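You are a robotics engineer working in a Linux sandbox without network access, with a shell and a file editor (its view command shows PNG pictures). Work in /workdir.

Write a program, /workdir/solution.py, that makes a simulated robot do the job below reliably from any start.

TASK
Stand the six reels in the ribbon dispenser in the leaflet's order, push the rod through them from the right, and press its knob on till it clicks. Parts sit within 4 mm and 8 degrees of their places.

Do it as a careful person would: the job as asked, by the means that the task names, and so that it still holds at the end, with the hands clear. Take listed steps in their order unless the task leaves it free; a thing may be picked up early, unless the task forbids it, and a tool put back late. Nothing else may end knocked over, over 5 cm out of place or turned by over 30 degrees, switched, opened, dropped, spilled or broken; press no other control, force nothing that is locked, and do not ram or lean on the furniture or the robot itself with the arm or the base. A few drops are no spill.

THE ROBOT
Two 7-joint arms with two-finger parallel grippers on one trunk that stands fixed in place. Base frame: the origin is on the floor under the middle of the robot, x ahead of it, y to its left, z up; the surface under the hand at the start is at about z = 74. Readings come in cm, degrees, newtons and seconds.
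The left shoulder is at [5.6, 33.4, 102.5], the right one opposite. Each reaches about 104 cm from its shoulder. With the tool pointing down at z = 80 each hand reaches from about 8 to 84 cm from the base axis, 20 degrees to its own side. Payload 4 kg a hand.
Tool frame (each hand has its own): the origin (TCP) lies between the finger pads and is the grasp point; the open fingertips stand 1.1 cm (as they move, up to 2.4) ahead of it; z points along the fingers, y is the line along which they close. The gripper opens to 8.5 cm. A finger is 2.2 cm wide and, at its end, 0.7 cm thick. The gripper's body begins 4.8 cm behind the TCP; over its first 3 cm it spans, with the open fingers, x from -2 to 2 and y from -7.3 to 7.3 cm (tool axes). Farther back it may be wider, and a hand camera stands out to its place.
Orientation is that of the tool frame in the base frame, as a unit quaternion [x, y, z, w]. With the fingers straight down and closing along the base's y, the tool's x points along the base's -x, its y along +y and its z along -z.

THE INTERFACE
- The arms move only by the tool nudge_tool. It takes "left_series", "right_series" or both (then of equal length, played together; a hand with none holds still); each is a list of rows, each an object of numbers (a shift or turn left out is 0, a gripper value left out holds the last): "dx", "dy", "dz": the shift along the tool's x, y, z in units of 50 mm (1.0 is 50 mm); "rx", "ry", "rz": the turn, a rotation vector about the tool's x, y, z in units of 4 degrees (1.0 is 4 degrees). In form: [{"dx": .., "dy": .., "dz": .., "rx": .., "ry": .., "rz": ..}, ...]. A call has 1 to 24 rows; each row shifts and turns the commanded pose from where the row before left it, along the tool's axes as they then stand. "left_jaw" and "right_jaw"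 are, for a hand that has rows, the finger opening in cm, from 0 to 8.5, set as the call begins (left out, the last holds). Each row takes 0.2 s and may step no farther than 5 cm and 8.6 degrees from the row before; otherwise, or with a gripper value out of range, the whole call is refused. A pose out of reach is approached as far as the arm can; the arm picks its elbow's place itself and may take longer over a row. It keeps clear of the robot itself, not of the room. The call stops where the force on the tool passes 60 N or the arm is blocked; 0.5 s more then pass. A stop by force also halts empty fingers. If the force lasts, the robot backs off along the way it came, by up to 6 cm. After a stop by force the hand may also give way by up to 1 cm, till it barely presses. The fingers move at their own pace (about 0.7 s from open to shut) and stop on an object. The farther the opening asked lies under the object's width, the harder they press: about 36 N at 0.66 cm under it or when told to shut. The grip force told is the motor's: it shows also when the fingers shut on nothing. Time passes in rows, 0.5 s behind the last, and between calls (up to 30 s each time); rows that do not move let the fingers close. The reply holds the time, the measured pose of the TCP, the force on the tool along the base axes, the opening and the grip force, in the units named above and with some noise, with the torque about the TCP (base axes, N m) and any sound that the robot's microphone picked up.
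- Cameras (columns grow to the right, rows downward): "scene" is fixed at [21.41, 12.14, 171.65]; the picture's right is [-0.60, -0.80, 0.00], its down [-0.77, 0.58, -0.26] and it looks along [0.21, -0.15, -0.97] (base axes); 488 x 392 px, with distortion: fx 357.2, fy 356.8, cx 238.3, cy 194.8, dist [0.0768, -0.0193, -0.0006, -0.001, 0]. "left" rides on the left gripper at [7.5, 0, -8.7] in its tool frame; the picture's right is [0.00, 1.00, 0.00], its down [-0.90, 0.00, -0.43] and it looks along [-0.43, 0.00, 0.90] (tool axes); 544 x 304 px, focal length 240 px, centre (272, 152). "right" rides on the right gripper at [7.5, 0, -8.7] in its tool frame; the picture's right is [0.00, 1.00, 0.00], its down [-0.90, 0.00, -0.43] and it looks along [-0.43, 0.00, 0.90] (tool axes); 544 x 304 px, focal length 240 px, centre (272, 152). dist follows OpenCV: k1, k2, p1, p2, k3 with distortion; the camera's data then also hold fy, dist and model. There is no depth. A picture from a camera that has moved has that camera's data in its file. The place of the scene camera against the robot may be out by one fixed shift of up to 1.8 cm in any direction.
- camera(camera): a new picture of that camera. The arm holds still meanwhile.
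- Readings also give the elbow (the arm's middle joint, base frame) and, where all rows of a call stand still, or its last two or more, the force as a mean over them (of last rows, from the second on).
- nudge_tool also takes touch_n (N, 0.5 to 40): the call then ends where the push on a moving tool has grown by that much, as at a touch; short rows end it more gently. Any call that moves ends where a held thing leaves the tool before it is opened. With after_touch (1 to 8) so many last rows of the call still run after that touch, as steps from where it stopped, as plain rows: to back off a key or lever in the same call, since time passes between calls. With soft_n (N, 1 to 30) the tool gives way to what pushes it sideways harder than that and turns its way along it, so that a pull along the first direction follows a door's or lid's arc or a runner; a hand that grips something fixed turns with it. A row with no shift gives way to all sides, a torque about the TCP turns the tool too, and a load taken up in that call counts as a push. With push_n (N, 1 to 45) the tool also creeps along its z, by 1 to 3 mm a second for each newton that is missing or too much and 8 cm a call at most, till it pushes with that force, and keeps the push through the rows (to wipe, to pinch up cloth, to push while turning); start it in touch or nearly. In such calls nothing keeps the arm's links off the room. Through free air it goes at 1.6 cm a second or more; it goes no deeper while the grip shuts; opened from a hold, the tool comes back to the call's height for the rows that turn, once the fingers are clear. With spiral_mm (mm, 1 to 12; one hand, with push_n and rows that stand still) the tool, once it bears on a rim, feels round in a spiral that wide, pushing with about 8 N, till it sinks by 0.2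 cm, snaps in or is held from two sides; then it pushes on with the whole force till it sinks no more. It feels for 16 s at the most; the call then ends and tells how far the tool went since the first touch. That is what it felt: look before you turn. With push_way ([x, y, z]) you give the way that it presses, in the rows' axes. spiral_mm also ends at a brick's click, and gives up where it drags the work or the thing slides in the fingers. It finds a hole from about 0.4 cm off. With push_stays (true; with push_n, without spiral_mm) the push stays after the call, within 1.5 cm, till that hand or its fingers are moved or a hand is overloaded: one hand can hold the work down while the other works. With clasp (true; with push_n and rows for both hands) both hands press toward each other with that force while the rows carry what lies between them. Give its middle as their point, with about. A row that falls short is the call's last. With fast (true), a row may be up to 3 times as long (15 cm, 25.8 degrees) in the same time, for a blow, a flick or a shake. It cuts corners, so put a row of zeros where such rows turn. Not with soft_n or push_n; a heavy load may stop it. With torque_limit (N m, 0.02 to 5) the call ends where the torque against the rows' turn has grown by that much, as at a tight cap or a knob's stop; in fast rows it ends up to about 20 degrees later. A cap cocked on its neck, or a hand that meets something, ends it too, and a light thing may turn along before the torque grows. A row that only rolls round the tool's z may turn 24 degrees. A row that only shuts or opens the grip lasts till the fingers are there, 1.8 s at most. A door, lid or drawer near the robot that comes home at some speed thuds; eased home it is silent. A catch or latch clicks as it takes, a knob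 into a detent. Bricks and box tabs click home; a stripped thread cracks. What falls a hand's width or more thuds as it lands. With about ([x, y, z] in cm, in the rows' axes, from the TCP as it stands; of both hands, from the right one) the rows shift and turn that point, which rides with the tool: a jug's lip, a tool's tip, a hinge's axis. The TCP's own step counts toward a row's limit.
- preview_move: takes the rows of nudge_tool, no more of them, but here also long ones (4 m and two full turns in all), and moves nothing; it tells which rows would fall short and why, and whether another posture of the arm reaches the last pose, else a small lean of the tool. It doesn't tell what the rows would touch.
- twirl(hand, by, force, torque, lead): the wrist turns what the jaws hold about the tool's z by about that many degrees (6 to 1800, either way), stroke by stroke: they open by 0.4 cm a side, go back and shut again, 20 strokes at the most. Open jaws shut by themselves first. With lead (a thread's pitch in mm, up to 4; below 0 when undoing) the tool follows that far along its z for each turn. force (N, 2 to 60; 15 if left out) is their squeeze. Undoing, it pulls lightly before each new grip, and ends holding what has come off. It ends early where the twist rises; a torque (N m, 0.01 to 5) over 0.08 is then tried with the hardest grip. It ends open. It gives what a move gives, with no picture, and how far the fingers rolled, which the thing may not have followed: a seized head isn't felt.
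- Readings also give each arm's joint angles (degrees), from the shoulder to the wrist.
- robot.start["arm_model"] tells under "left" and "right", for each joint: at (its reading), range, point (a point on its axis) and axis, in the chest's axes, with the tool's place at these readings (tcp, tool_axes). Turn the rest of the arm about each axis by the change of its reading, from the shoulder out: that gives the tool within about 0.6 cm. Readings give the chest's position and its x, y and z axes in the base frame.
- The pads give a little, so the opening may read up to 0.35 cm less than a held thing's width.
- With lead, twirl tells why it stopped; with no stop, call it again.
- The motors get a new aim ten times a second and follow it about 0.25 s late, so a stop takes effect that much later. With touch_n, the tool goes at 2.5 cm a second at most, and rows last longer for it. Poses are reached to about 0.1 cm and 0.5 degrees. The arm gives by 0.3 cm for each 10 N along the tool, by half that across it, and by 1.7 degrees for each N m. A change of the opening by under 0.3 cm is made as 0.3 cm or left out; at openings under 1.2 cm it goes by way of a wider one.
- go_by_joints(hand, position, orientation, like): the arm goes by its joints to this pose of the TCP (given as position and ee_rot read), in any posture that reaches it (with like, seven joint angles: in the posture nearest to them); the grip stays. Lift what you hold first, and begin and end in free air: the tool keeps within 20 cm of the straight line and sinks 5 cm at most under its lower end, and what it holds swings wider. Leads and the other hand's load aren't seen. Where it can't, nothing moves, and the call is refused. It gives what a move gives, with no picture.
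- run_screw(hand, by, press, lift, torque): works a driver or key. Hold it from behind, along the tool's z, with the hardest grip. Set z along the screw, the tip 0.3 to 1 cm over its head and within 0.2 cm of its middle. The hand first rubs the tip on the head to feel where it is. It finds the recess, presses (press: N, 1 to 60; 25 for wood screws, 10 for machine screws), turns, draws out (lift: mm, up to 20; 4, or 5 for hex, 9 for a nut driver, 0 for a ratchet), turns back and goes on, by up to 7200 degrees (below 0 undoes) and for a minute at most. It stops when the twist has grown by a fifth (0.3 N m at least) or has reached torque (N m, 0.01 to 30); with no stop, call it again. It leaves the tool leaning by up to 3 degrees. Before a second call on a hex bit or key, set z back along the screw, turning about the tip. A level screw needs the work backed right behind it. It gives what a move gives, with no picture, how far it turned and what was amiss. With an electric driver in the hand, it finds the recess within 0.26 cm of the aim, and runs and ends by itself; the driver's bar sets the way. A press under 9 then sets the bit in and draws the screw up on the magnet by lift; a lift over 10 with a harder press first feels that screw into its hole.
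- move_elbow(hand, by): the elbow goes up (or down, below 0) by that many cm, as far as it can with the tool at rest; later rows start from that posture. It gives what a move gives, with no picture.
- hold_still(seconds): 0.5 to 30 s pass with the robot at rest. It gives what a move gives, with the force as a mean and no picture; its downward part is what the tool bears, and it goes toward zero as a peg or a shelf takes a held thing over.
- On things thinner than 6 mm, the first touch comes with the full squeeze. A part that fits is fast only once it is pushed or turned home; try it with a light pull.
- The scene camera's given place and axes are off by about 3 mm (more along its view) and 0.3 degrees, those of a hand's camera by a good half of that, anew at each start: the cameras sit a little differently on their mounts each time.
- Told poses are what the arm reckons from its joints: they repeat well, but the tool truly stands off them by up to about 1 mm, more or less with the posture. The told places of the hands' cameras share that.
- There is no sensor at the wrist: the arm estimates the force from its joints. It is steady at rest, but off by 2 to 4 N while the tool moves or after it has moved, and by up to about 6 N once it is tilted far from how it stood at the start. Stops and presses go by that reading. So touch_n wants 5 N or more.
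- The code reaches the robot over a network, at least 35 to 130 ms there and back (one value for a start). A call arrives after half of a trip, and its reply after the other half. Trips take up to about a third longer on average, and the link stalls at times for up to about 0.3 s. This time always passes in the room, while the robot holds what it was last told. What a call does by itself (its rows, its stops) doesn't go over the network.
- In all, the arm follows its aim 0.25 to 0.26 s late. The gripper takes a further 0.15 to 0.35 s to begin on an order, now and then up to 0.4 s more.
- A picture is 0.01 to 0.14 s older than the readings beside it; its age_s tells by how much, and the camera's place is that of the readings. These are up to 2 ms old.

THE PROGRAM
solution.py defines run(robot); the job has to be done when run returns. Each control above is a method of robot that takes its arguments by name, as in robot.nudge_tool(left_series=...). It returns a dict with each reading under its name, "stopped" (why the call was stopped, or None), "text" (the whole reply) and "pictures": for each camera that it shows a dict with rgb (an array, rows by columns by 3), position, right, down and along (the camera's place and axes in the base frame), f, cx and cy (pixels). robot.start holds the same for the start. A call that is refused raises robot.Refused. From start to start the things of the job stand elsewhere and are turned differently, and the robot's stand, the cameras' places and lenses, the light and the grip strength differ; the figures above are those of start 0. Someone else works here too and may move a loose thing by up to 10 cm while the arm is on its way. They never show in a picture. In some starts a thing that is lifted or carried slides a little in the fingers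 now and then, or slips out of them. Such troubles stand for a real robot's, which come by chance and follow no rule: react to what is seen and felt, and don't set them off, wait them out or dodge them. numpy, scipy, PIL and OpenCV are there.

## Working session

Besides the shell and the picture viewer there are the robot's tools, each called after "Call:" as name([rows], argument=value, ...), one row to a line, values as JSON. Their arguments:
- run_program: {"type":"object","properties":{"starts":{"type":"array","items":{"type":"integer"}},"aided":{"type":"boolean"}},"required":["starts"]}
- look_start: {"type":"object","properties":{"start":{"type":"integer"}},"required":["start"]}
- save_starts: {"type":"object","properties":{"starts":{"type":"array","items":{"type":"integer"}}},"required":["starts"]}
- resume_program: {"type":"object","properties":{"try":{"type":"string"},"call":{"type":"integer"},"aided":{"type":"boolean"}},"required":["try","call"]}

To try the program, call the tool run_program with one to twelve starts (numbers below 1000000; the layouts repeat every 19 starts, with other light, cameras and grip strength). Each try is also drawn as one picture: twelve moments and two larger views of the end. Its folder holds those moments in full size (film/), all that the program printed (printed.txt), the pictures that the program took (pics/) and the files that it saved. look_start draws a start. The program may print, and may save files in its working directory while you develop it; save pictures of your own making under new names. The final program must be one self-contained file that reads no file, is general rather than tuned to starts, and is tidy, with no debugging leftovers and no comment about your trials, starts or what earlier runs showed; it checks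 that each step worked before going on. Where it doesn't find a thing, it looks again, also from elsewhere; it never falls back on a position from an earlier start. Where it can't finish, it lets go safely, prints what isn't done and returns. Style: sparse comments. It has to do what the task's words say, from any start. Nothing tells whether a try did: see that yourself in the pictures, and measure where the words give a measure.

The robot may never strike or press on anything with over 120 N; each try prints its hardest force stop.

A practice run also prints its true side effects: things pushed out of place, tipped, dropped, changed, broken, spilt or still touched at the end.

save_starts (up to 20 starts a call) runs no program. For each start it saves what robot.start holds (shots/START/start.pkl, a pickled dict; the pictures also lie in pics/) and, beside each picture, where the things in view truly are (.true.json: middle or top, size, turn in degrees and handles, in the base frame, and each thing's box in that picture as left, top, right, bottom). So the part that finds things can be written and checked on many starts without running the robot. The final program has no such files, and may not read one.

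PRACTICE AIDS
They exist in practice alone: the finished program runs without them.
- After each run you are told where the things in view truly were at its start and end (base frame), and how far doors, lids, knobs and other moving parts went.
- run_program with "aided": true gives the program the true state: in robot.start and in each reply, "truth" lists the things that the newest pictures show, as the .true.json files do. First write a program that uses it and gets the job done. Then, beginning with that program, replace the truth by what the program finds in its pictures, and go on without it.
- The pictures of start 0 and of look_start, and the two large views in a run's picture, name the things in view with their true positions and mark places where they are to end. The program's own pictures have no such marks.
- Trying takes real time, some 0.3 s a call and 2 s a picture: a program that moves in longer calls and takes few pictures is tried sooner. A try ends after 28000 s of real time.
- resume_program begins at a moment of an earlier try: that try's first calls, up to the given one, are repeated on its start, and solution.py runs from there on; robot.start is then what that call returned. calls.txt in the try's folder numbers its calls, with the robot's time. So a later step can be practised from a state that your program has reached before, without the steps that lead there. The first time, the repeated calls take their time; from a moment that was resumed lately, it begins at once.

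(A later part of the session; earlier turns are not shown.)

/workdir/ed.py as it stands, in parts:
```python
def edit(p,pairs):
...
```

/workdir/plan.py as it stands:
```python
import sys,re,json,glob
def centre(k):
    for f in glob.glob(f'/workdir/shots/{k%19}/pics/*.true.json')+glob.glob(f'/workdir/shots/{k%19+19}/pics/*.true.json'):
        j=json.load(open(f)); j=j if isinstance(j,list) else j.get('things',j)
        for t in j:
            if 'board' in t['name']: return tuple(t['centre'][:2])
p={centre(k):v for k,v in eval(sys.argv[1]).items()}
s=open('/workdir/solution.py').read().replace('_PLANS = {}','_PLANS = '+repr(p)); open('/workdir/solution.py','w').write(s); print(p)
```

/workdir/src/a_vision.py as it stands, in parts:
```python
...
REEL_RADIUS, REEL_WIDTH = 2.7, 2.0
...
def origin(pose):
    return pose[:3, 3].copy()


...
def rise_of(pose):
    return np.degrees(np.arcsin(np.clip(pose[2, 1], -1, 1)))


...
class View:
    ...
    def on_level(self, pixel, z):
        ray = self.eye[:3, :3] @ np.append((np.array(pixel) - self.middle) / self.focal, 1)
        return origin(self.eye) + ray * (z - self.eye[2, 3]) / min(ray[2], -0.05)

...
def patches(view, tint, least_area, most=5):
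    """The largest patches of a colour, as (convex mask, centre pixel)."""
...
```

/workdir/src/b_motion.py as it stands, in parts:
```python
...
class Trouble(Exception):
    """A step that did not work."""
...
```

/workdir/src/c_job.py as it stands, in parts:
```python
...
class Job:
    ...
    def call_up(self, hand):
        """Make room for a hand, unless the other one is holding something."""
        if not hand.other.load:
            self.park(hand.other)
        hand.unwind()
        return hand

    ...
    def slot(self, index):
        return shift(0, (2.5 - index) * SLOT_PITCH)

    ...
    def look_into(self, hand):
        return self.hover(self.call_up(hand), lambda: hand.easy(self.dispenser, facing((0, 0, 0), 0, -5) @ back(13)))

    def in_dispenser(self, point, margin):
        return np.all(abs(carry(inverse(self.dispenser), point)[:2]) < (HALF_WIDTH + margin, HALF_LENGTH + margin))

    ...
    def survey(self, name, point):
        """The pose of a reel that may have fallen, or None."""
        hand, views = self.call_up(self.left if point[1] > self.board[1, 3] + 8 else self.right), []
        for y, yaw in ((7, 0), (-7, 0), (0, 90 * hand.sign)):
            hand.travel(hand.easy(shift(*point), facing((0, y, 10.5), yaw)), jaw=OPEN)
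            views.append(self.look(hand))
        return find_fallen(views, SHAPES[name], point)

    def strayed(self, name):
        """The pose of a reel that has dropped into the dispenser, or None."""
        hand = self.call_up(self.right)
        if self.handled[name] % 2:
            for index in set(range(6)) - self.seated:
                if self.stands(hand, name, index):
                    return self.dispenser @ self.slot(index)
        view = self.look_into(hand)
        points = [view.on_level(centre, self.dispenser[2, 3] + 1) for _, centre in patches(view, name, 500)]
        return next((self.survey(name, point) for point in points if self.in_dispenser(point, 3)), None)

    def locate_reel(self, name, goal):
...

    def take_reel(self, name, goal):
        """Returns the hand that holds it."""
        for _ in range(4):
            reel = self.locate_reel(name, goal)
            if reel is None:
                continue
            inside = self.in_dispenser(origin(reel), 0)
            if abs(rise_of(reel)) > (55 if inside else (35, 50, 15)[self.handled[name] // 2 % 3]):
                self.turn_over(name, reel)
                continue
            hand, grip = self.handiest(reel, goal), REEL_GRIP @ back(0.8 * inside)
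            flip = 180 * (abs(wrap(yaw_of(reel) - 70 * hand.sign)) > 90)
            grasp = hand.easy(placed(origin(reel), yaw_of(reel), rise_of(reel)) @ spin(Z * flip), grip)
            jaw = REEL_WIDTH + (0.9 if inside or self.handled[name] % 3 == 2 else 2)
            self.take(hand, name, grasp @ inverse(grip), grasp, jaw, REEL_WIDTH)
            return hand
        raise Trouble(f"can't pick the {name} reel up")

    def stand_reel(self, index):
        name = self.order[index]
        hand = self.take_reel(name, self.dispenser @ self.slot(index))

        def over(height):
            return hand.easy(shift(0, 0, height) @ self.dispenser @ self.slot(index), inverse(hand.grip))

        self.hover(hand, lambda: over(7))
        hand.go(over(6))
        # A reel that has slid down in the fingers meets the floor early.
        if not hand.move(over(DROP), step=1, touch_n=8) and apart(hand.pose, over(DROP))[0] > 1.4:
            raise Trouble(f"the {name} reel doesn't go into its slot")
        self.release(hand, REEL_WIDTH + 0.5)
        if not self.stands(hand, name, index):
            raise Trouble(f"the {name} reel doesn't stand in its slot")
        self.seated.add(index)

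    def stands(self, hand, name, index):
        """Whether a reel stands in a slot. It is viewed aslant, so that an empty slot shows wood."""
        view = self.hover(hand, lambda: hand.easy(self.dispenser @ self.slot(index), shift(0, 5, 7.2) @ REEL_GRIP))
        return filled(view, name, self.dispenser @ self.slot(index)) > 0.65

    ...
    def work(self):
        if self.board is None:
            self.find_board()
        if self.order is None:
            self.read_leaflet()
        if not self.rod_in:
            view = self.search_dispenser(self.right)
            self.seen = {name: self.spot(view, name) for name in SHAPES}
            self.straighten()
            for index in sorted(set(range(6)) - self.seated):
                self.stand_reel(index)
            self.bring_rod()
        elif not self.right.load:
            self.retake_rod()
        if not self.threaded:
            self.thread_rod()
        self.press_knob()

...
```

```bash
cd /workdir && cat src/a_vision.py
```

```text
"""Stand six reels in a ribbon dispenser, push the rod through and press its knob on.

Lengths are in cm, angles in degrees, poses are 4 x 4 matrices. Every part has its own
y along its axis; the dispenser's y points to the left and its origin lies between its holes.
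"""
import collections
import contextlib
import itertools

import cv2
import numpy as np
from scipy.optimize import linear_sum_assignment
from scipy.spatial.transform import Rotation

X, Y, Z = np.eye(3)
TABLE_Z = 74.0
BOARD_HEIGHT, BOARD_HALF = 0.6, (15.0, 30.0)
HOLE_HEIGHT, HALF_LENGTH, HALF_WIDTH, WALL = 3.9, 11.7, 3.4, 0.9
SLOT_PITCH = 3.4
REEL_RADIUS, REEL_WIDTH = 2.7, 2.0
SHAFT_RADIUS, SHAFT_LENGTH, HANDLE_RADIUS, HANDLE_LENGTH = 0.4, 24.6, 0.88, 3.4
KNOB_RADIUS, KNOB_LENGTH = 1.0, 2.2
KNOB_SEAT = SHAFT_LENGTH - HALF_LENGTH
# How far from an outline edges are sought, round by round, when a pose is known only roughly (px).
WIDE = (8, 6, 4, 3, 2, 1.5)
REEL_TINTS = ("white", "brown", "pink", "purple", "teal", "yellow")

# Colour classes as (least hue, most hue, least saturation, most saturation) in log chroma,
# taken against the board's mat.
TINTS = {
    "teal": (150, 200, 0.22, 9), "purple": (40, 75, 0.3, 9), "pink": (2, 33, 0.24, 0.62),
    "red": (-14, 17, 0.62, 9), "brown": (-43, -14, 0.24, 0.8), "yellow": (-86, -65, 0.46, 9),
    "brass": (-84, -55, 0.3, 9),
}


def unit(v):
    return v / np.maximum(np.linalg.norm(v, axis=-1, keepdims=True), 1e-9)


def shift(x=0.0, y=0.0, z=0.0):
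    pose = np.eye(4)
    pose[:3, 3] = x, y, z
    return pose


def spin(rotvec):
    pose = np.eye(4)
    pose[:3, :3] = Rotation.from_rotvec(rotvec, degrees=True).as_matrix()
    return pose


def placed(point, yaw=0.0, rise=0.0):
    return shift(*point) @ spin(Z * yaw) @ spin(X * rise)


def carry(pose, points):
    return np.asarray(points, float) @ pose[:3, :3].T + pose[:3, 3]


def inverse(pose):
    return np.linalg.inv(pose)


def origin(pose):
    return pose[:3, 3].copy()


def yaw_of(pose):
    return np.degrees(np.arctan2(-pose[0, 1], pose[1, 1]))


def rise_of(pose):
    return np.degrees(np.arcsin(np.clip(pose[2, 1], -1, 1)))


def tilt_of(pose):
    return np.degrees(np.arccos(np.clip(pose[2, 2], -1, 1)))


def wrap(angle, middle=0.0, period=360.0):
    return (angle - middle + period / 2) % period - period / 2 + middle


def rotvec_of(pose):
    return Rotation.from_matrix(pose[:3, :3]).as_rotvec(degrees=True)


def ramp(value, width):
    return np.clip(value / width + 0.5, 0, 1)


class Box:
    def __init__(self, low, high):
        self.low, self.high = np.minimum(low, high), np.maximum(low, high)
        self.corners = np.array(list(itertools.product(*zip(self.low, self.high))))

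    def blocks(self, points, eye):
        way = eye - points + 1e-9
        a, b = (self.low + 0.03 - points) / way, (self.high - 0.03 - points) / way
        return np.minimum(a, b).max(1).clip(0) < np.maximum(a, b).min(1).clip(None, 1)


class Lines:
    """Straight edges. With a tint they bound a patch of that colour around `centre`."""

    def __init__(self, segments, spacing, tint=None, centre=(0, 0, 0)):
        self.tint, self.centre = tint, np.array(centre, float)
        points, tangents = [], []
        for a, b in np.array(segments, float):
            count = max(2, round(np.linalg.norm(b - a) / spacing))
            points.append(a + np.outer((np.arange(count) + 0.5) / count, b - a))
            tangents.append(np.tile(unit(b - a), (count, 1)))
        self.points, self.tangents = np.vstack(points), np.vstack(tangents)

    def outline(self, eye):
        return self.points, self.tangents


class Cylinder:
    """`hollow` is how far its mantle lies below its rims."""

    def __init__(self, radius, start, end, tint=None, bevel=0.05, rims=(0, 1), hollow=0.0, spacing=0.3):
        self.radius, self.ends, self.tint = radius, (start, end), tint
        self.bevel, self.rims, self.hollow = bevel, rims, hollow
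        self.centre = Y * (start + end) / 2
        angles = np.linspace(0, 2 * np.pi, int(16 + 5 * radius / spacing), endpoint=False)
        self.ring = np.stack([np.cos(angles), 0 * angles, np.sin(angles)], 1)
        self.corners = np.vstack([self.ring * radius + Y * y for y in self.ends])

    def outline(self, eye):
        """The silhouette as seen from `eye`."""
        radius, ends = self.radius - self.bevel, (self.ends[0] + self.bevel, self.ends[1] - self.bevel)
        points, tangents = [], []
        for k in self.rims:
            cap_seen = (eye[1] - ends[k]) * (2 * k - 1) > 0
            ring = self.ring[(self.ring @ eye > radius) != cap_seen]
            points.append(ring * radius + Y * ends[k])
            tangents.append(np.cross(ring, Y))
        distance, radius = np.hypot(eye[0], eye[2]), radius - self.hollow
        if distance > radius:
            along = np.linspace(ends[0] + 0.25, ends[1] - 0.25, int(5 + 2.5 * (ends[1] - ends[0])))
            for side in (1, -1):
                angle = np.arctan2(eye[2], eye[0]) + side * np.arccos(radius / distance)
                points.append(np.outer(along, Y) + radius * np.array([np.cos(angle), 0, np.sin(angle)]))
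                tangents.append(np.tile(Y, (len(along), 1)))
        points, tangents = np.vstack(points), np.vstack(tangents)
        outward = unit(np.cross(tangents, eye - points))
        outward *= np.sign((outward * (points - self.centre)).sum(1, keepdims=True))
        return points + self.bevel * outward, tangents

    def blocks(self, points, eye):
        way = eye - points + 1e-9
        a, b = ((y - points[:, 1]) / way[:, 1] for y in (self.ends[0] + self.bevel, self.ends[1] - self.bevel))
        first, last = np.minimum(a, b).clip(0), np.maximum(a, b).clip(None, 1)
        flat, flat_way = points[:, ::2], way[:, ::2]
        nearest = np.clip(-(flat * flat_way).sum(1) / (flat_way ** 2).sum(1), first, last)
        distance = np.linalg.norm(flat + flat_way * nearest[:, None], axis=1)
        return (first < last) & (distance < self.radius - self.hollow - self.bevel)


class Shape:
    """`rate` makes one figure of how much of each part's outline is found."""

    def __init__(self, parts, solids=None, rate=min):
        self.parts, self.solids, self.rate = parts, parts if solids is None else solids, rate


def dispenser_shape():
    """The labelled side, which is the lower one, lies toward -x."""
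    w, outer, inner, foot, top = HALF_WIDTH, HALF_LENGTH, HALF_LENGTH - WALL, -HOLE_HEIGHT, 1.6
    ends, solids = [], [Box((-w, -outer, foot), (w, outer, -REEL_RADIUS))]
    for s in (1, -1):
        ends += [[(-w, s * y, z), (w, s * y, z)] for y, z in ((outer, top), (inner, top), (outer, foot))]
        for x in (w, -w):
            ends += [[(x, s * inner, top), (x, s * outer, top)], [(x, s * outer, foot), (x, s * outer, top)]]
        solids += [Box((-w, s * inner, foot), (w, s * outer, top))]
    solids += [Box((x, -outer, foot), (np.sign(x) * w, outer, z)) for x, z in ((-3.1, 0.3), (-2.78, -0.08), (3.1, 1.1))]
    rims = (-w, 0.3), (-3.1, 0.3), (-2.78, -0.08), (w, 1.1), (3.1, 1.1), (-w, foot), (w, foot)
    sides = [[(x, -inner, z), (x, inner, z)] for x, z in rims]
    ring = Cylinder(0.5, 0, 0).ring[::2] * 0.5
    holes = [[a + Y * y, b + Y * y] for y in (outer, -outer) for a, b in zip(ring, np.roll(ring, 1, 0))]
    return Shape([Lines(ends + holes, 0.3), Lines(sides, 0.9)], solids, lambda shares: np.cbrt(shares[0] ** 2 * shares[1]))


def board_shape():
    corners = [(14.4 * x, 29.4 * y, 0) for x, y in ((1, 1), (1, -1), (-1, -1), (-1, 1), (1, 1))]
    return Shape([Lines(list(zip(corners, corners[1:])), 0.8, "dark")], [])


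def pads_shape():
    """The outline of the fully open finger pads, in the tool frame."""
    inner, half, tip, corner, outer, root = 4.258, 1.066, 1.111, 0.934, 4.93, -2.608
    edges = np.array([
        [(-half, inner, -2.4), (-half, inner, 0.5)], [(-0.6, inner, tip), (0.6, inner, tip)],
        [(1.0, inner + 0.1, corner), (1.0, inner + 0.6, corner)], [(half, outer, 0.25), (half, outer, 0.7)],
        [(-half, inner + 0.1, root), (-half, inner + 0.4, root)]])
    return Shape([Lines(edges * (1, s, 1), 0.12, "dark", (0, s * 4.6, -0.8)) for s in (1, -1)], [])


def reel_shape(tint):
    return Shape([Cylinder(REEL_RADIUS, -REEL_WIDTH / 2, REEL_WIDTH / 2, tint, hollow=0.27)])


def knob_shape(tint):
    """Its bore opens toward -y."""
    return Shape([Cylinder(KNOB_RADIUS, -KNOB_LENGTH / 2, KNOB_LENGTH / 2, tint, bevel=0.25, spacing=0.1)])


DISPENSER, BOARD, PADS = dispenser_shape(), board_shape(), pads_shape()
SHAPES = {tint: reel_shape(tint) for tint in REEL_TINTS}
SHAPES["knob"], BARE_KNOB = knob_shape("red"), knob_shape(None)
# The rod's origin is its tip.
SHAFT = Shape([Cylinder(SHAFT_RADIUS, -SHAFT_LENGTH, 0, "brass", bevel=0.15, rims=(1,))])
TIP = Shape([Cylinder(SHAFT_RADIUS, -1.0, 0, "brass", bevel=0.15, rims=(1,), spacing=0.1)])
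HANDLE = Shape([Cylinder(HANDLE_RADIUS, -SHAFT_LENGTH - HANDLE_LENGTH, -SHAFT_LENGTH, "brown", bevel=0.2)])
SHAPES["rod"] = Shape(SHAFT.parts + HANDLE.parts)
MOUNT = shift(7.51, 0, -8.68) @ spin(Y * -25.5) @ spin(Z * 90)


def fingertip(opening):
    """How far the fingertips stand ahead of the TCP."""
    return np.sqrt(5.7 ** 2 - (opening / 2 - 0.62) ** 2) - 3.3


class View:
    """A hand camera's picture, with the camera's pose."""

    def __init__(self, picture, tool, mount, opening):
        self.tool, self.eye = tool, tool @ mount
        self.focal, self.middle = picture["f"], np.array([picture["cx"], picture["cy"]]) - 0.5
        raw = np.asarray(picture["rgb"], np.float32)
        self.rgb = cv2.GaussianBlur(raw, (0, 0), 0.6)
        self.log = np.log(cv2.GaussianBlur(raw, (0, 0), 0.8) + 4)
        self.chroma = self.log[..., ::2] - self.log[..., 1:2]
        self.maps = {}
        self.free = np.ones(raw.shape[:2], np.uint8)
        half, tip = opening / 2, fingertip(opening)
        for s in (1, -1):
            finger = Box((-1.1, s * half, tip - 3.8), (1.1, s * (half + 1.4), tip))
            knuckle = Box((-1.5, s * (half + 0.4), tip - 5.0), (1.7, s * (half + 2.9), tip - 3.0))
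            link = Box((-1.5, s * 1.5, -7.0), (2.0, s * 6.8, -6.0))
            self.hide(carry(tool, finger.corners))
            self.hide(carry(tool, np.vstack([knuckle.corners, link.corners])))

    def balance(self, board, fallback):
        """Take colours against the board's mat; returns the mat's own, or `fallback` if little of it shows."""
        inner = self.cover(carry(board, np.array([(1, 1, 0), (1, -1, 0), (-1, -1, 0), (-1, 1, 0)]) * (13, 28, 0)))
        chroma = self.chroma[(inner & self.free > 0) & (np.linalg.norm(self.chroma - fallback, axis=2) < 0.2)]
        mat = np.median(chroma, axis=0) if len(chroma) > 25000 else fallback
        self.chroma -= np.float32(mat)
        return mat

    def project(self, points):
        local = carry(inverse(self.eye), points)
        return local[..., :2] / np.maximum(local[..., 2:], 0.5) * self.focal + self.middle

    def on_level(self, pixel, z):
        ray = self.eye[:3, :3] @ np.append((np.array(pixel) - self.middle) / self.focal, 1)
        return origin(self.eye) + ray * (z - self.eye[2, 3]) / min(ray[2], -0.05)

    def cover(self, points):
        mask = np.zeros_like(self.free)
        hull = cv2.convexHull(np.round(self.project(points).clip(-4000, 4000) * 8).astype(np.int32))
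        return cv2.fillConvexPoly(mask, hull, 1, shift=3)

    def hide(self, points):
        self.free[cv2.dilate(self.cover(points), np.ones((3, 3))) > 0] = 0

    def sample(self, image, pixels, border=cv2.BORDER_REPLICATE):
        pixels = np.float32(pixels if pixels.ndim == 3 else pixels[:, None])
        return cv2.remap(image, pixels, None, cv2.INTER_LINEAR, borderMode=border)

    def shows(self, pixels):
        inside = ((pixels > 2) & (pixels < np.array(self.free.shape[::-1]) - 3)).all(1)
        return inside & (self.sample(self.free, pixels)[:, 0] > 0)

    def map(self, tint):
        """How much each pixel belongs to a colour class, from 0 to 1."""
        if tint not in self.maps:
            if tint == "dark":
                found = 1 - self.rgb.mean(2) / np.percentile(self.rgb, 90)
            elif tint == "white":
                # White is a little more magenta than the mat and bluer than wood, in warm or cool light.
                red, blue = cv2.split(cv2.GaussianBlur(self.chroma, (0, 0), 0.8))
                light = self.log.mean(2)
                found = (ramp(0.038 - abs(0.82 * red + 0.57 * blue - 0.072), 0.025) * ramp(0.07 - abs(blue - 0.05), 0.03)
                         * ramp(light - np.median(light) + 1.0, 0.3))
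            else:
                low, high, least, most = TINTS[tint]
                saturation = np.linalg.norm(self.chroma, axis=2)
                hue = wrap(np.degrees(np.arctan2(self.chroma[..., 1], self.chroma[..., 0])), (low + high) / 2)
                found = (ramp(np.minimum(hue - low, high - hue), 8)
                         * ramp(saturation - least, 0.6 * least) * ramp(most - saturation, 0.1))
            self.maps[tint] = np.float32(found)
        return self.maps[tint]

    def edges(self, tint, pixels, normals, reach):
        """The offset to the best edge along each normal, and whether there is one."""
        steps = np.arange(-reach - 0.75, reach + 0.76, 0.25)
        line = pixels[:, None] + normals[:, None] * steps[:, None]
        aside = (normals[:, ::-1] * (1, -1))[:, None]
        image = self.map(tint) if tint else self.rgb
        profile = sum(self.sample(image, line + k * aside) for k in (-1, 0, 1)) / 3
        drop = profile[:, :-6] - profile[:, 6:]
        if not tint:
            drop = 2.5 * np.linalg.norm(drop, axis=2) / (profile.mean((1, 2))[:, None] + 30)
        steps = steps[3:-3]
        inner = drop[:, 1:-1]
        peaks = (inner >= drop[:, :-2]) & (inner > drop[:, 2:])
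        merit = peaks * inner * (1 - 0.5 * (steps[1:-1] / reach) ** 2)
        rows, best = np.arange(len(drop)), merit.argmax(1) + 1
        a, b, c = (drop[rows, best + k] for k in (-1, 0, 1))
        offset = steps[best] + 0.125 * (a - c) / np.minimum(a - 2 * b + c, -1e-6)
        return offset, merit.max(1) > 0.1


def seen_outline(view, shape, part, pose, blockers=()):
    """Visible outline points of a part: world points, pixels and outward pixel normals."""
    points, tangents = part.outline(carry(inverse(pose), origin(view.eye)))
    ahead, points = carry(pose, points + 0.01 * tangents), carry(pose, points)
    pixels = view.project(points)
    normals = unit(view.project(ahead) - pixels)[:, ::-1] * (1, -1)
    normals[((pixels - view.project(carry(pose, part.centre))) * normals).sum(1) < 0] *= -1
    seen = view.shows(pixels)
    for other, other_pose in [(shape, pose), *blockers]:
        back = inverse(other_pose)
        for solid in other.solids:
            seen &= ~solid.blocks(carry(back, points), carry(back, origin(view.eye)))
    return points[seen], pixels[seen], normals[seen]


def fit(views, shape, pose, freedom, reaches=(4, 3, 2, 1.5), about=None, blockers=()):
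    """Fit a shape's outline to the pictures' edges.

    `freedom` tells how far it may be expected to shift along and turn round the axes of the frame
    `about`. Returns the pose and the share of the outline that lies on an edge.
    """
    about = pose if about is None else about
    # The seventh unknown is how much colour patches are swollen by blur.
    stiffness = np.diag(1 / np.maximum([*freedom, 1.0], 1e-4) ** 2)
    moved = np.zeros(7)
    for reach in reaches:
        rows = []
        for view, (index, part) in itertools.product(views, enumerate(shape.parts)):
            points, pixels, normals = seen_outline(view, shape, part, pose, blockers)
            if len(points):
                pull = np.stack([((view.project(points + 0.01 * axis) - pixels) * normals).sum(1) * 100
                                 for axis in about[:3, :3].T], 1)
                twist = np.radians(np.cross(carry(inverse(about), points), pull))
                constants = np.tile((part.tint in (*TINTS, "white"), index), (len(points), 1))
                rows.append(np.column_stack([pull, twist, constants, *view.edges(part.tint, pixels, normals, reach)]))
        if sum(map(len, rows)) < 12:
            return pose, 0.0
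        rows, step = np.vstack(rows), np.zeros(7)
        slopes, (indices, offsets, found) = rows[:, :7], rows[:, 7:].T
        for scale in np.array([1, 0.6, 0.35, 0.25]) * reach:
            weighted = slopes.T * found / (1 + ((offsets - slopes @ step) / scale) ** 2)
            step = np.linalg.solve(weighted @ slopes + stiffness, weighted @ offsets - stiffness @ moved)
        moved[:6] += step[:6]
        pose = about @ shift(*step[:3]) @ spin(step[3:6]) @ inverse(about) @ pose
    hits = found * (abs(offsets - slopes @ step) < 0.5 * reach)
    return pose, shape.rate([hits[indices == k].sum() / ((indices == k).sum() + 3) for k in range(len(shape.parts))])


def best_fit(views, shape, starts, freedom, *more, **options):
    return max((fit(views, shape, start, freedom, *more, **options) for start in starts), key=lambda found: found[1])


def scan(views, shape, centre, reach, yaws, cell=0.25, keep=4):
    """Search a level area for a shape's top outline; returns the likeliest poses, best first."""
    groups = {}
    for part in shape.parts:
        points, tangents = part.outline(Z * 1e4)
        for point, tangent in zip(points, tangents):
            across = int(abs(tangent[0]) > 0.7)
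            if point[2] > -1 and abs(tangent[2]) < 0.7:
                sign = np.sign((point - part.centre)[across])
                groups.setdefault((part.tint, round(point[2] * 2) / 2, across), []).append((*point[:2], sign))
    size = np.ceil(abs(np.vstack(list(groups.values()))[:, :2]).max(0) / cell).astype(int) + 1
    span = round(reach / cell)
    grid = np.dstack(np.meshgrid(*(np.arange(-n, n + 1) * cell for n in size + span), indexing="ij"))
    found = []
    for yaw in yaws:
        frame, total = placed(centre, yaw), 0
        for view, ((tint, z, across), members) in itertools.product(views, groups.items()):
            pixels = view.project(carry(frame, np.dstack([grid, np.full(grid.shape[:2], z)])))
            plan = cv2.GaussianBlur(view.sample(view.map(tint) if tint else view.rgb, pixels), (0, 0), 0.8)
            slope = [cv2.Sobel(plan, -1, k, 1 - k, ksize=1) for k in (across, 1 - across)]
            if tint:
                edge = -np.clip(slope[0] * 5, -1, 1)
            else:
                own, other = (np.linalg.norm(s, axis=2) / (plan.mean(2) + 30) for s in slope)
                edge = (own - other) / (own + other + 0.25)
            edge *= view.sample(view.free, pixels, cv2.BORDER_CONSTANT)
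            kernel = np.zeros(2 * size + 1, np.float32)
            for x, y, sign in members:
                kernel[round(x / cell) + size[0], round(y / cell) + size[1]] += sign if tint else 1
            total = total + cv2.filter2D(edge, -1, kernel)[size[0]:-size[0], size[1]:-size[1]]
        best = np.array(np.unravel_index(total.argmax(), total.shape))
        found.append((total.max(), frame @ shift(*(best - span) * cell)))
    return [pose for _, pose in sorted(found, key=lambda item: -item[0])[:keep]]


def patches(view, tint, least_area, most=5):
    """The largest patches of a colour, as (convex mask, centre pixel)."""
    mask = cv2.morphologyEx(np.uint8(view.map(tint) > 0.5) & view.free, cv2.MORPH_OPEN, np.ones((2, 2)))
    outlines = cv2.findContours(mask, cv2.RETR_EXTERNAL, cv2.CHAIN_APPROX_SIMPLE)[0]
    found = []
    for outline in sorted(outlines, key=cv2.contourArea, reverse=True)[:most]:
        if cv2.contourArea(outline) >= least_area:
            patch = cv2.fillConvexPoly(np.zeros_like(mask), cv2.convexHull(outline), 1)
            found.append((patch, np.argwhere(patch).mean(0)[::-1]))
    return found


def overlap(view, body, pose, patch):
    cover = view.cover(carry(pose, body.corners))
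    return np.count_nonzero(cover & patch) / max(1, np.count_nonzero(cover & view.free | patch))


def filled(view, tint, pose, radius=2.5):
    """How much of the top of a round part at `pose` shows that colour."""
    eye = carry(inverse(pose), origin(view.eye))
    angles = np.arctan2(eye[0], eye[2]) + np.linspace(-0.6, 0.6, 9)
    points = radius * np.array([(np.sin(angle), y, np.cos(angle)) for angle in angles for y in (-0.24, 0, 0.24)])
    return view.sample(view.map(tint), view.project(carry(pose, points)), cv2.BORDER_CONSTANT).mean()


def ground(board, point):
    """The height of the board or the table under a point."""
    return board[2, 3] - BOARD_HEIGHT * np.any(abs(carry(inverse(board), point)[:2]) > BOARD_HALF)


def near_board(board, point):
    x, y, _ = carry(inverse(board), point)
    return -BOARD_HALF[0] - 13 < x < BOARD_HALF[0] + 2 and abs(y) < BOARD_HALF[1] + 13


def find_board(views, centre):
    poses = scan(views, BOARD, centre, 30, np.arange(-20, 21, 2), cell=0.4, keep=3)
    return best_fit(views, BOARD, poses, [1, 1, 0.5, 0, 0, 2])


def best_dispenser(views, starts, contents, held=()):
    """`contents` are the shapes that stand in it, with their poses in its frame."""
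    fits = (fit(views, DISPENSER, start, [0.3, 0.3, 0.1, 0, 0, 1.5], (3, 2, 1.5, 1.5),
                blockers=[*held, *((shape, start @ pose) for shape, pose in contents)]) for start in starts)
    pose, support = max(fits, key=lambda found: found[1])
    pose[2, 3] = starts[0][2, 3]
    return pose, support


def follow_dispenser(views, pose, contents, held):
    """The dispenser's pose, given that it is still within a centimetre of `pose`."""
    return best_dispenser(views, [pose @ shift(x, y) for x in (0, -0.4, 0.4) for y in (0, -0.5, 0.5)], contents, held)


def find_dispenser(views, centre, reach, yaws, contents, flips=(0,)):
    starts = [pose @ shift(x) @ spin(Z * flip) for pose in scan(views, DISPENSER, centre, reach, yaws, keep=3)
              for x in (-0.8, -0.4, 0, 0.4, 0.8) for flip in flips]
    return best_dispenser(views, starts, contents)


def tilted_dispenser(view, level):
    """The dispenser with one side on something, from the level pose that looks most like it."""
    sight = origin(view.eye) - origin(level)
    starts = [shift(*sight / sight[2] * lift) @ level @ shift(x) @ spin((pitch, roll, 0)) @ spin(Z * flip)
              for lift, x, pitch, roll, flip in itertools.product((0.5, 1.8), (-0.8, 0, 0.8), (-6, 0, 6), range(-20, 21, 10), (0, 180))]
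    return best_fit([view], DISPENSER, starts, [0.4, 0.4, 0.5, 2, 4, 1.5], (4, 3, 2, 1.5, 1.5))


def labelled(view, pose):
    """Whether the dispenser's wall toward -x bears the label, which is less red than the wall beside it."""
    def redness(span):
        points = [(-HALF_WIDTH, s * y, z) for y in np.linspace(*span, 12) for s in (1, -1) for z in (-1, -1.4, -1.8)]
        return view.sample(view.chroma, view.project(carry(pose, points)))[..., 0].mean()

    return redness((7, 10)) - redness((0, 5.5)) > 0.12


def find_round(view, shape, board, raised=0.0):
    """A reel or the knob: on its rim, on a face or leaning; `raised` is how high its holder may keep it."""
    body = shape.parts[0]
    rests = [(body.radius + lift, yaw, 0) for lift in {0, raised} for yaw in range(-90, 90, 15)]
    rests += [(body.ends[1], 0, 90)] + [(0.7 * (body.radius + body.ends[1]), yaw, 45) for yaw in range(0, 360, 30)]
    guesses = []
    for patch, centre in patches(view, body.tint, 30):
        point = view.on_level(centre, board[2, 3] + body.radius)
        if near_board(board, point):
            for height, yaw, rise in rests:
                pose = placed(view.on_level(centre, ground(board, point) + height), yaw_of(board) + yaw, rise)
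                guesses.append((overlap(view, body, pose, patch) - 0.1 * (rise == 45), rise, pose, patch))
    best = None, 0.0
    for _, rise, pose, patch in sorted(guesses, key=lambda guess: -guess[0])[:5]:
        freedom = [0.6, 0.6, 0.01, 8 * (rise == 45), 0, 8 * (rise < 90)]
        pose, support = fit([view], shape, pose, freedom, (6, 4, 3, 2), placed(origin(pose), yaw_of(pose)))
        score = overlap(view, body, pose, patch) - 0.1 * (rise == 45)
        if support > 0.4 and score > max(0.6, best[1]):
            best = pose, score
    return best[0]


def find_fallen(views, shape, point):
    """A reel that lies anyhow near a point, from pictures taken from several sides."""
    body, found = shape.parts[0], []
    for view in views:
        near = [item for item in patches(view, body.tint, 200) if np.linalg.norm(view.on_level(item[1], point[2]) - point) < 4]
        found += [(view, *item) for item in near[:1]]
    if len(found) < 2:
        return None
    sights = [unit(view.on_level(centre, 0) - origin(view.eye)) for view, _, centre in found]
    across = [np.eye(3) - np.outer(sight, sight) for sight in sights]
    point = np.linalg.solve(sum(across), sum(a @ origin(view.eye) for a, (view, *_) in zip(across, found)))

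    def score(pose):
        return np.mean([overlap(view, body, pose, patch) for view, patch, _ in found])

    starts = [placed(point, yaw, rise) for yaw in range(0, 360, 20) for rise in (5, 25, 45, 65, 82)]
    starts = sorted(starts, key=score)[-6:]
    pose = max((fit(views, shape, start, [0.6, 0.6, 0.6, 8, 0, 8], (10, *WIDE))[0] for start in starts), key=score)
    return pose if score(pose) > 0.65 else None


def bore_shade(views, knob):
    """How much darker than its ring the middle of the knob's -y face is."""
    view = max(views, key=lambda view: -unit(carry(inverse(knob), origin(view.eye)))[1])

    def redness(xs):
        return view.sample(view.log, view.project(carry(knob, [(x, -KNOB_LENGTH / 2, 0) for x in xs])))[..., 0].mean()

    return redness((-0.65, -0.55, 0.55, 0.65)) - redness((-0.12, 0, 0.12))


def find_rod(view, board):
    best = None, 0.3
    yaws, along = np.radians(np.arange(360)), np.arange(3, SHAFT_LENGTH, 0.3)
    for (patch, centre), height in itertools.product(patches(view, "brown", 30), (1.0, 2.0)):
        point = view.on_level(centre, board[2, 3] + height)
        if not near_board(board, point):
            continue
        rays = point + np.stack([-np.sin(yaws), np.cos(yaws), 0 * yaws], 1)[:, None] * along[:, None]
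        yaw = view.sample(view.map("brass"), view.project(rays), cv2.BORDER_CONSTANT).sum(1).argmax()
        pose = placed(point, yaw) @ shift(0, SHAFT_LENGTH + HANDLE_LENGTH / 2)
        pose, support = fit([view], SHAPES["rod"], pose, [0.5, 0.5, 0.2, 0.5, 0, 2], about=placed(point, yaw))
        if support > best[1] and overlap(view, HANDLE.parts[0], pose, patch) > 0.5:
            best = pose, support
    return best[0]


def read_order(view, level):
    """The reels' colours, from the knob's end on, in the leaflet's picture of the finished dispenser."""
    maps = np.dstack([view.map(tint) for tint in REEL_TINTS[1:]])
    maps = np.dstack([(1 - maps.max(2)) * (view.log.mean(2) > np.median(view.log) - 0.5), maps])
    places = (2.5 - np.arange(6)) * SLOT_PITCH
    best = None, 0.5
    for (_, knob), (_, handle) in itertools.product(patches(view, "red", 4, 10), patches(view, "brown", 4, 20)):
        knob, handle = view.on_level(knob, level), view.on_level(handle, level)
        if not 8 < np.linalg.norm(knob - handle) < 20:
            continue
        line = knob + np.outer((KNOB_SEAT - places) / (KNOB_SEAT + HALF_LENGTH + HANDLE_LENGTH / 2), handle - knob)
        across = np.cross(handle - knob, Z) * 0.04
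        pixels = view.project(line[:, None] + np.outer((-1, 0, 1), across))
        shares = np.column_stack([view.sample(np.float32(tint), pixels).mean(1) for tint in maps.transpose(2, 0, 1)])
        slots, tints = linear_sum_assignment(shares, maximize=True)
        if shares[slots, tints].min() > best[1] and view.shows(pixels[:, 1]).all():
            best = [REEL_TINTS[k] for k in tints], shares[slots, tints].min()
    return best[0]
```

```bash
cd /workdir && sed -n 300,310p src/c_job.py; cat ed.py; ls; ls -d try* runs* 2>/dev/null | tail -3
```

```text
        """The pose of a reel that has dropped into the dispenser, or None."""
        hand = self.call_up(self.right)
        if self.handled[name] % 2:
            for index in set(range(6)) - self.seated:
                if self.stands(hand, name, index):
                    return self.dispenser @ self.slot(index)
        view = self.look_into(hand)
        points = [view.on_level(centre, self.dispenser[2, 3] + 1) for _, centre in patches(view, name, 500)]
        return next((self.survey(name, point) for point in points if self.in_dispenser(point, 3)), None)

    def locate_reel(self, name, goal):
def edit(p,pairs):
    s=open(p).read()
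    for a,b in pairs:
        if isinstance(a,tuple):
            i=s.index(a[0]); j=s.index(a[1],i) if a[1] else len(s); s=s[:i]+b+s[j:]
        else:
            assert s.count(a)==1,(s.count(a),a); s=s.replace(a,b)
    open(p,'w').write(s)
base.py
build.sh
colstat.py
e1.py
e10.py
e2.py
e3.py
e4.py
e5.py
e6.py
e7.py
e8.py
e9.py
ed.py
meas.py
meas2.py
meas3.py
meas4.py
mont.py
moves.py
off.py
ov.py
pics
plan.py
runs
shots
slides.py
solution.py
src
src_v1
src_v2
src_v3
start0
t1.py
t10.py
t11.py
t12.py
t13.py
t14.py
t15.py
t16.py
t17.py
t18.py
t19.py
t2.py
t20.py
t21.py
t22.py
t23.py
t24.py
t25.py
t3.py
t4.py
t5.py
t6.py
t7.py
t8.py
t9.py
tomo.py
tomo2.py
zoom.py
runs
```

```bash
cd /workdir && cp -r src src_v4 && cat > e11.py <<'EOF'
from ed import edit
edit('src/c_job.py', [
(('''    def strayed(self, name):''', '''    def locate_reel(self, name, goal):'''),
'''    def upright_in(self, reel, index):
        return np.linalg.norm(origin(reel) - origin(self.dispenser @ self.slot(index))) < 0.6 and abs(rise_of(reel)) < 8

    def strayed(self, name):
        """The pose of a reel that has dropped into the dispenser, or None."""
        view = self.look_into(self.right)
        points = [view.on_level(centre, self.dispenser[2, 3] + 1) for _, centre in patches(view, name, 500)]
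        reel = next((self.survey(name, point) for point in points if self.in_dispenser(point, 3)), None)
        for index in sorted(set(range(6)) - self.seated):
            if (reel is None or self.upright_in(reel, index)) and self.stands(self.call_up(self.right), name, index):
                return self.dispenser @ self.slot(index)
        return reel

'''),
('''    def take_reel(self, name, goal):
        """Returns the hand that holds it."""
        for _ in range(4):
            reel = self.locate_reel(name, goal)
            if reel is None:
                continue
''','''    def take_reel(self, name, index):
        """Returns the hand that holds it, or None if it stands in its slot already."""
        for _ in range(4):
            goal = self.dispenser @ self.slot(index)
            reel = self.locate_reel(name, goal)
            if reel is None:
                continue
            if self.upright_in(reel, index):
                return None
'''),
('''            jaw = REEL_WIDTH + (0.9 if inside or self.handled[name] % 3 == 2 else 2)
''','''            jaw = REEL_WIDTH + ((0.9, 0.5)[self.handled[name] % 2] if inside else (2, 2, 0.9)[self.handled[name] % 3])
'''),
('''        hand = self.take_reel(name, self.dispenser @ self.slot(index))

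''','''        hand = self.take_reel(name, index)
        if hand is None:
            return

'''),
('''            raise Trouble(f"the {name} reel doesn't stand in its slot")
        self.seated.add(index)
''','''            raise Trouble(f"the {name} reel doesn't stand in its slot")
'''),
('''                self.stand_reel(index)
''','''                self.stand_reel(index)
                self.seated.add(index)
'''),
])
EOF
python3 e11.py && ./build.sh && python3 plan.py "{14:[('yellow',2,1,75)], 3:[('yellow',3,0.5,0)], 7:[('white',3,0.3,0)], 9:[('white',2,1,(0,-3.4,0))], 11:[('pink',2,1,(0,-3.4,0))], 16:[('purple',3,0.2,20)]}"
```

```text
{(47.0, -14.7): [('yellow', 2, 1, 75)], (36.7, -9.6): [('yellow', 3, 0.5, 0)], (65.8, -17.3): [('white', 3, 0.3, 0)], (52.8, -16.2): [('white', 2, 1, (0, -3.4, 0))], (37.5, -16.1): [('pink', 2, 1, (0, -3.4, 0))], (54.1, -13.8): [('purple', 3, 0.2, 20)]}
```

Call:
run_program(starts=[14,3,7,9,11,16], aided=true)

```text
start 14: the program ran to its end; ended at 287 s after 151 calls; force stops 0; side effects: none; picture: runs/034_start14/film.png
truly, at the start (base frame, cm): ribbon dispenser middle [56.0, -11.2, 77.3], turned -90.0 degrees; white tulle reel middle [37.7, -34.5, 77.3], turned 0.0 degrees; teal tulle reel middle [37.6, 10.3, 77.3], turned 0.0 degrees; yellow satin reel middle [37.8, -39.7, 77.3], turned 0.0 degrees; pink lace reel middle [37.6, -0.1, 77.3], turned 0.0 degrees; brown velvet reel middle [37.7, -29.3, 77.3], turned 0.0 degrees; purple satin reel middle [37.6, 5.1, 77.3], turned 0.0 degrees; dispenser rod middle [45.5, -19.1, 76.6], turned -180.0 degrees; rod knob middle [45.3, 5.4, 76.2], turned 160.0 degrees; reel project board middle [47.0, -14.7, 75.3], turned -90.0 degrees; dispenser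 leaflet middle [79.1, -8.7, 87.3], turned -95.0 degrees
truly, at the end (base frame, cm): ribbon dispenser middle [56.0, -9.6, 77.3], turned -88.0 degrees; white tulle reel middle [55.9, -1.1, 78.4], turned 2.0 degrees; teal tulle reel middle [56.0, -4.5, 78.4], turned 2.0 degrees; yellow satin reel middle [56.1, -10.1, 78.7], turned -70.0 degrees; pink lace reel middle [37.6, -0.1, 77.3], turned 0.0 degrees; brown velvet reel middle [37.7, -29.3, 77.3], turned 0.0 degrees; purple satin reel middle [37.6, 5.1, 77.3], turned 0.0 degrees; dispenser rod middle [45.5, -19.1, 76.6], turned -180.0 degrees; rod knob middle [45.3, 5.4, 76.2], turned 160.0 degrees
48: DROP yellow [56.   -9.21 84.55] yaw 2.1 rise 75.3
50: Setback: the yellow has slipped out of the right hand.
72: Setback: the fingers met something beside the yellow.
95: Setback: the fingers met something beside the yellow.
119: Setback: the fingers met something beside the yellow.
144: Setback: the fingers met something beside the yellow.
150: Not done: the reel for slot 3, the reel for slot 4, the reel for slot 5, the reel for slot 6, the rod, the knob.
BAD knob-rod 24.5 cpu 19 views 39 END NOT DONE

start 3: the program ran to its end; ended at 361 s after 198 calls; force stops 0; side effects: none; picture: runs/034_start3/film.png
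truly, at the start (base frame, cm): ribbon dispenser middle [46.7, -5.3, 77.3], turned 75.0 degrees; white tulle reel middle [27.0, -29.3, 77.3], turned -1.0 degrees; teal tulle reel middle [27.7, 15.5, 77.3], turned -1.0 degrees; yellow satin reel middle [27.0, -34.5, 77.3], turned -1.0 degrees; pink lace reel middle [27.5, 5.1, 77.3], turned -1.0 degrees; brown velvet reel middle [27.1, -24.1, 77.3], turned -1.0 degrees; purple satin reel middle [27.6, 10.3, 77.3], turned -1.0 degrees; dispenser rod middle [35.0, -14.0, 76.6], turned 179.0 degrees; rod knob middle [35.3, 10.5, 76.2], turned 159.0 degrees; reel project board middle [36.7, -9.6, 75.3], turned -91.0 degrees; dispenser leaflet middle [67.8, -19.9, 87.3], turned -93.0 degrees
truly, at the end (base frame, cm): ribbon dispenser middle [46.8, -5.3, 77.3], turned -91.0 degrees; white tulle reel middle [47.1, 3.2, 78.4], turned 178.0 degrees; teal tulle reel middle [47.0, -0.2, 78.5], turned -1.0 degrees; yellow satin reel middle [46.7, -3.6, 78.4], turned 179.0 degrees; pink lace reel middle [46.9, -7.0, 78.5], turned -1.0 degrees; brown velvet reel middle [46.6, -10.4, 78.5], turned 178.0 degrees; purple satin reel middle [46.7, -13.8, 78.5], turned -1.0 degrees; dispenser rod middle [46.7, -6.5, 78.4], turned 179.0 degrees; rod knob middle [47.0, 7.5, 78.4], turned 179.0 degrees
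59: DROP yellow [46.92 -3.54 82.82] yaw -1.3 rise -0.0
61: Setback: the yellow has slipped out of the right hand.
197: Done.
GOOD knob-rod 14.0 cpu 14 views 50 END snapped

start 7: the program ran to its end; ended at 283 s after 141 calls; force stops 0; side effects: none; picture: runs/034_start7/film.png
truly, at the start (base frame, cm): ribbon dispenser middle [75.5, -11.7, 77.3], turned -99.0 degrees; white tulle reel middle [56.6, -37.2, 77.3], turned 1.0 degrees; teal tulle reel middle [56.2, 7.6, 77.3], turned 1.0 degrees; yellow satin reel middle [56.7, -42.4, 77.3], turned 1.0 degrees; pink lace reel middle [56.3, -2.8, 77.3], turned 1.0 degrees; brown velvet reel middle [56.6, -32.0, 77.3], turned 1.0 degrees; purple satin reel middle [56.3, 2.4, 77.3], turned 1.0 degrees; dispenser rod middle [64.3, -21.7, 76.6], turned -179.0 degrees; rod knob middle [64.0, 2.7, 76.2], turned 160.0 degrees; reel project board middle [65.8, -17.3, 75.3], turned -89.0 degrees
truly, at the end (base frame, cm): ribbon dispenser middle [74.9, -12.9, 77.3], turned -81.0 degrees; white tulle reel middle [73.6, -3.8, 79.5], turned 130.0 degrees; teal tulle reel middle [56.2, 7.6, 77.3], turned 1.0 degrees; yellow satin reel middle [56.7, -42.4, 77.3], turned 1.0 degrees; pink lace reel middle [56.3, -2.8, 77.3], turned 1.0 degrees; brown velvet reel middle [56.6, -32.0, 77.3], turned 1.0 degrees; purple satin reel middle [56.3, 2.4, 77.3], turned 1.0 degrees; dispenser rod middle [64.3, -21.7, 76.6], turned -179.0 degrees; rod knob middle [64.0, 2.7, 76.2], turned 160.0 degrees
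31: DROP white [72.6  -5.64 83.74] yaw 0.5 rise 0.4
33: Setback: the white has slipped out of the right hand.
54: Setback: missed the white.
76: Setback: missed the white.
97: Setback: missed the white.
135: Setback: the white reel doesn't stand in its slot.
140: Not done: the reel for slot 1, the reel for slot 2, the reel for slot 3, the reel for slot 4, the reel for slot 5, the reel for slot 6, the rod, the knob.
BAD knob-rod 24.41 cpu 27 views 38 END NOT DONE

start 9: the program ran to its end; ended at 386 s after 209 calls; force stops 0; side effects: none; picture: runs/034_start9/film.png
truly, at the start (base frame, cm): ribbon dispenser middle [63.7, -5.4, 77.3], turned -89.0 degrees; white tulle reel middle [42.4, -35.5, 77.3], turned -3.0 degrees; teal tulle reel middle [44.8, 9.3, 77.3], turned -3.0 degrees; yellow satin reel middle [42.2, -40.7, 77.3], turned -3.0 degrees; pink lace reel middle [44.2, -1.1, 77.3], turned -3.0 degrees; brown velvet reel middle [42.7, -30.3, 77.3], turned -3.0 degrees; purple satin reel middle [44.5, 4.1, 77.3], turned -3.0 degrees; dispenser rod middle [51.0, -20.5, 76.6], turned 177.0 degrees; rod knob middle [52.2, 3.9, 76.2], turned 157.0 degrees; reel project board middle [52.8, -16.2, 75.3], turned -93.0 degrees
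truly, at the end (base frame, cm): ribbon dispenser middle [63.8, -5.6, 77.3], turned -89.0 degrees; white tulle reel middle [63.6, 2.9, 78.5], turned 1.0 degrees; teal tulle reel middle [63.6, -0.5, 78.5], turned -179.0 degrees; yellow satin reel middle [63.6, -3.9, 78.4], turned -179.0 degrees; pink lace reel middle [64.0, -7.3, 78.5], turned 1.0 degrees; brown velvet reel middle [63.7, -10.7, 78.4], turned -179.0 degrees; purple satin reel middle [64.1, -14.0, 78.4], turned 1.0 degrees; dispenser rod middle [63.8, -6.7, 78.4], turned -179.0 degrees; rod knob middle [63.6, 7.3, 78.4], turned -179.0 degrees
22: DROP white [63.55 -0.3  84.27] yaw 1.1 rise -0.2
24: Setback: the white has slipped out of the right hand.
208: Done.
GOOD knob-rod 14.0 cpu 21 views 52 END snapped

start 11: the program ran to its end; ended at 339 s after 201 calls; force stops 0; side effects: none; picture: runs/034_start11/film.png
truly, at the start (base frame, cm): ribbon dispenser middle [46.5, -12.5, 77.3], turned -89.0 degrees; white tulle reel middle [28.3, -36.0, 77.3], turned 1.0 degrees; teal tulle reel middle [27.9, 8.8, 77.3], turned 1.0 degrees; yellow satin reel middle [28.4, -41.2, 77.3], turned 1.0 degrees; pink lace reel middle [28.0, -1.6, 77.3], turned 1.0 degrees; brown velvet reel middle [28.3, -30.8, 77.3], turned 1.0 degrees; purple satin reel middle [27.9, 3.6, 77.3], turned 1.0 degrees; dispenser rod middle [36.0, -20.5, 76.6], turned -179.0 degrees; rod knob middle [35.6, 3.9, 76.2], turned 160.0 degrees; reel project board middle [37.5, -16.1, 75.3], turned -89.0 degrees; dispenser leaflet middle [66.9, -16.3, 87.3], turned -98.0 degrees
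truly, at the end (base frame, cm): ribbon dispenser middle [46.5, -12.8, 77.3], turned -89.0 degrees; white tulle reel middle [46.5, -4.2, 78.5], turned 1.0 degrees; teal tulle reel middle [46.5, -7.7, 78.5], turned 1.0 degrees; yellow satin reel middle [46.3, -11.1, 78.4], turned -179.0 degrees; pink lace reel middle [46.6, -14.5, 78.5], turned 1.0 degrees; brown velvet reel middle [46.5, -17.9, 78.5], turned 179.0 degrees; purple satin reel middle [46.7, -21.4, 78.4], turned 1.0 degrees; dispenser rod middle [46.4, -13.9, 78.4], turned -179.0 degrees; rod knob middle [46.3, 0.1, 78.4], turned -179.0 degrees
62: DROP pink [ 46.55 -17.64  84.48] yaw 0.7 rise -0.2
64: Setback: the pink has slipped out of the right hand.
200: Done.
GOOD knob-rod 14.0 cpu 17 views 50 END snapped

start 16: the program ran to its end; ended at 330 s after 183 calls; force stops 0; side effects: none; picture: runs/034_start16/film.png
truly, at the start (base frame, cm): ribbon dispenser middle [61.9, -2.2, 77.3], turned -108.0 degrees; white tulle reel middle [44.5, -33.4, 77.3], turned -1.0 degrees; teal tulle reel middle [45.1, 11.4, 77.3], turned -1.0 degrees; yellow satin reel middle [44.4, -38.6, 77.3], turned -1.0 degrees; pink lace reel middle [45.0, 1.0, 77.3], turned -1.0 degrees; brown velvet reel middle [44.6, -28.2, 77.3], turned -1.0 degrees; purple satin reel middle [45.1, 6.2, 77.3], turned -1.0 degrees; dispenser rod middle [52.5, -18.1, 76.6], turned 179.0 degrees; rod knob middle [52.8, 6.3, 76.2], turned 159.0 degrees; reel project board middle [54.1, -13.8, 75.3], turned -91.0 degrees
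truly, at the end (base frame, cm): ribbon dispenser middle [61.9, -2.8, 77.3], turned -91.0 degrees; white tulle reel middle [62.2, 5.6, 78.5], turned -1.0 degrees; teal tulle reel middle [62.1, 2.3, 78.5], turned -1.0 degrees; yellow satin reel middle [62.0, -1.2, 78.5], turned -1.0 degrees; pink lace reel middle [61.8, -4.6, 78.5], turned 179.0 degrees; brown velvet reel middle [62.0, -8.0, 78.5], turned -1.0 degrees; purple satin reel middle [61.7, -12.1, 79.5], turned -85.0 degrees; dispenser rod middle [52.5, -18.1, 76.6], turned 179.0 degrees; rod knob middle [52.8, 6.3, 76.2], turned 159.0 degrees
107: DROP purple [ 61.83 -11.24  83.74] yaw -0.9 rise 20.0
109: Setback: the purple has slipped out of the right hand.
126: Setback: the fingers met something beside the purple.
143: Setback: the fingers met something beside the purple.
160: Setback: the fingers met something beside the purple.
177: Setback: the fingers met something beside the purple.
182: Not done: the reel for slot 6, the rod, the knob.
BAD knob-rod 24.41 cpu 23 views 52 END NOT DONE
```

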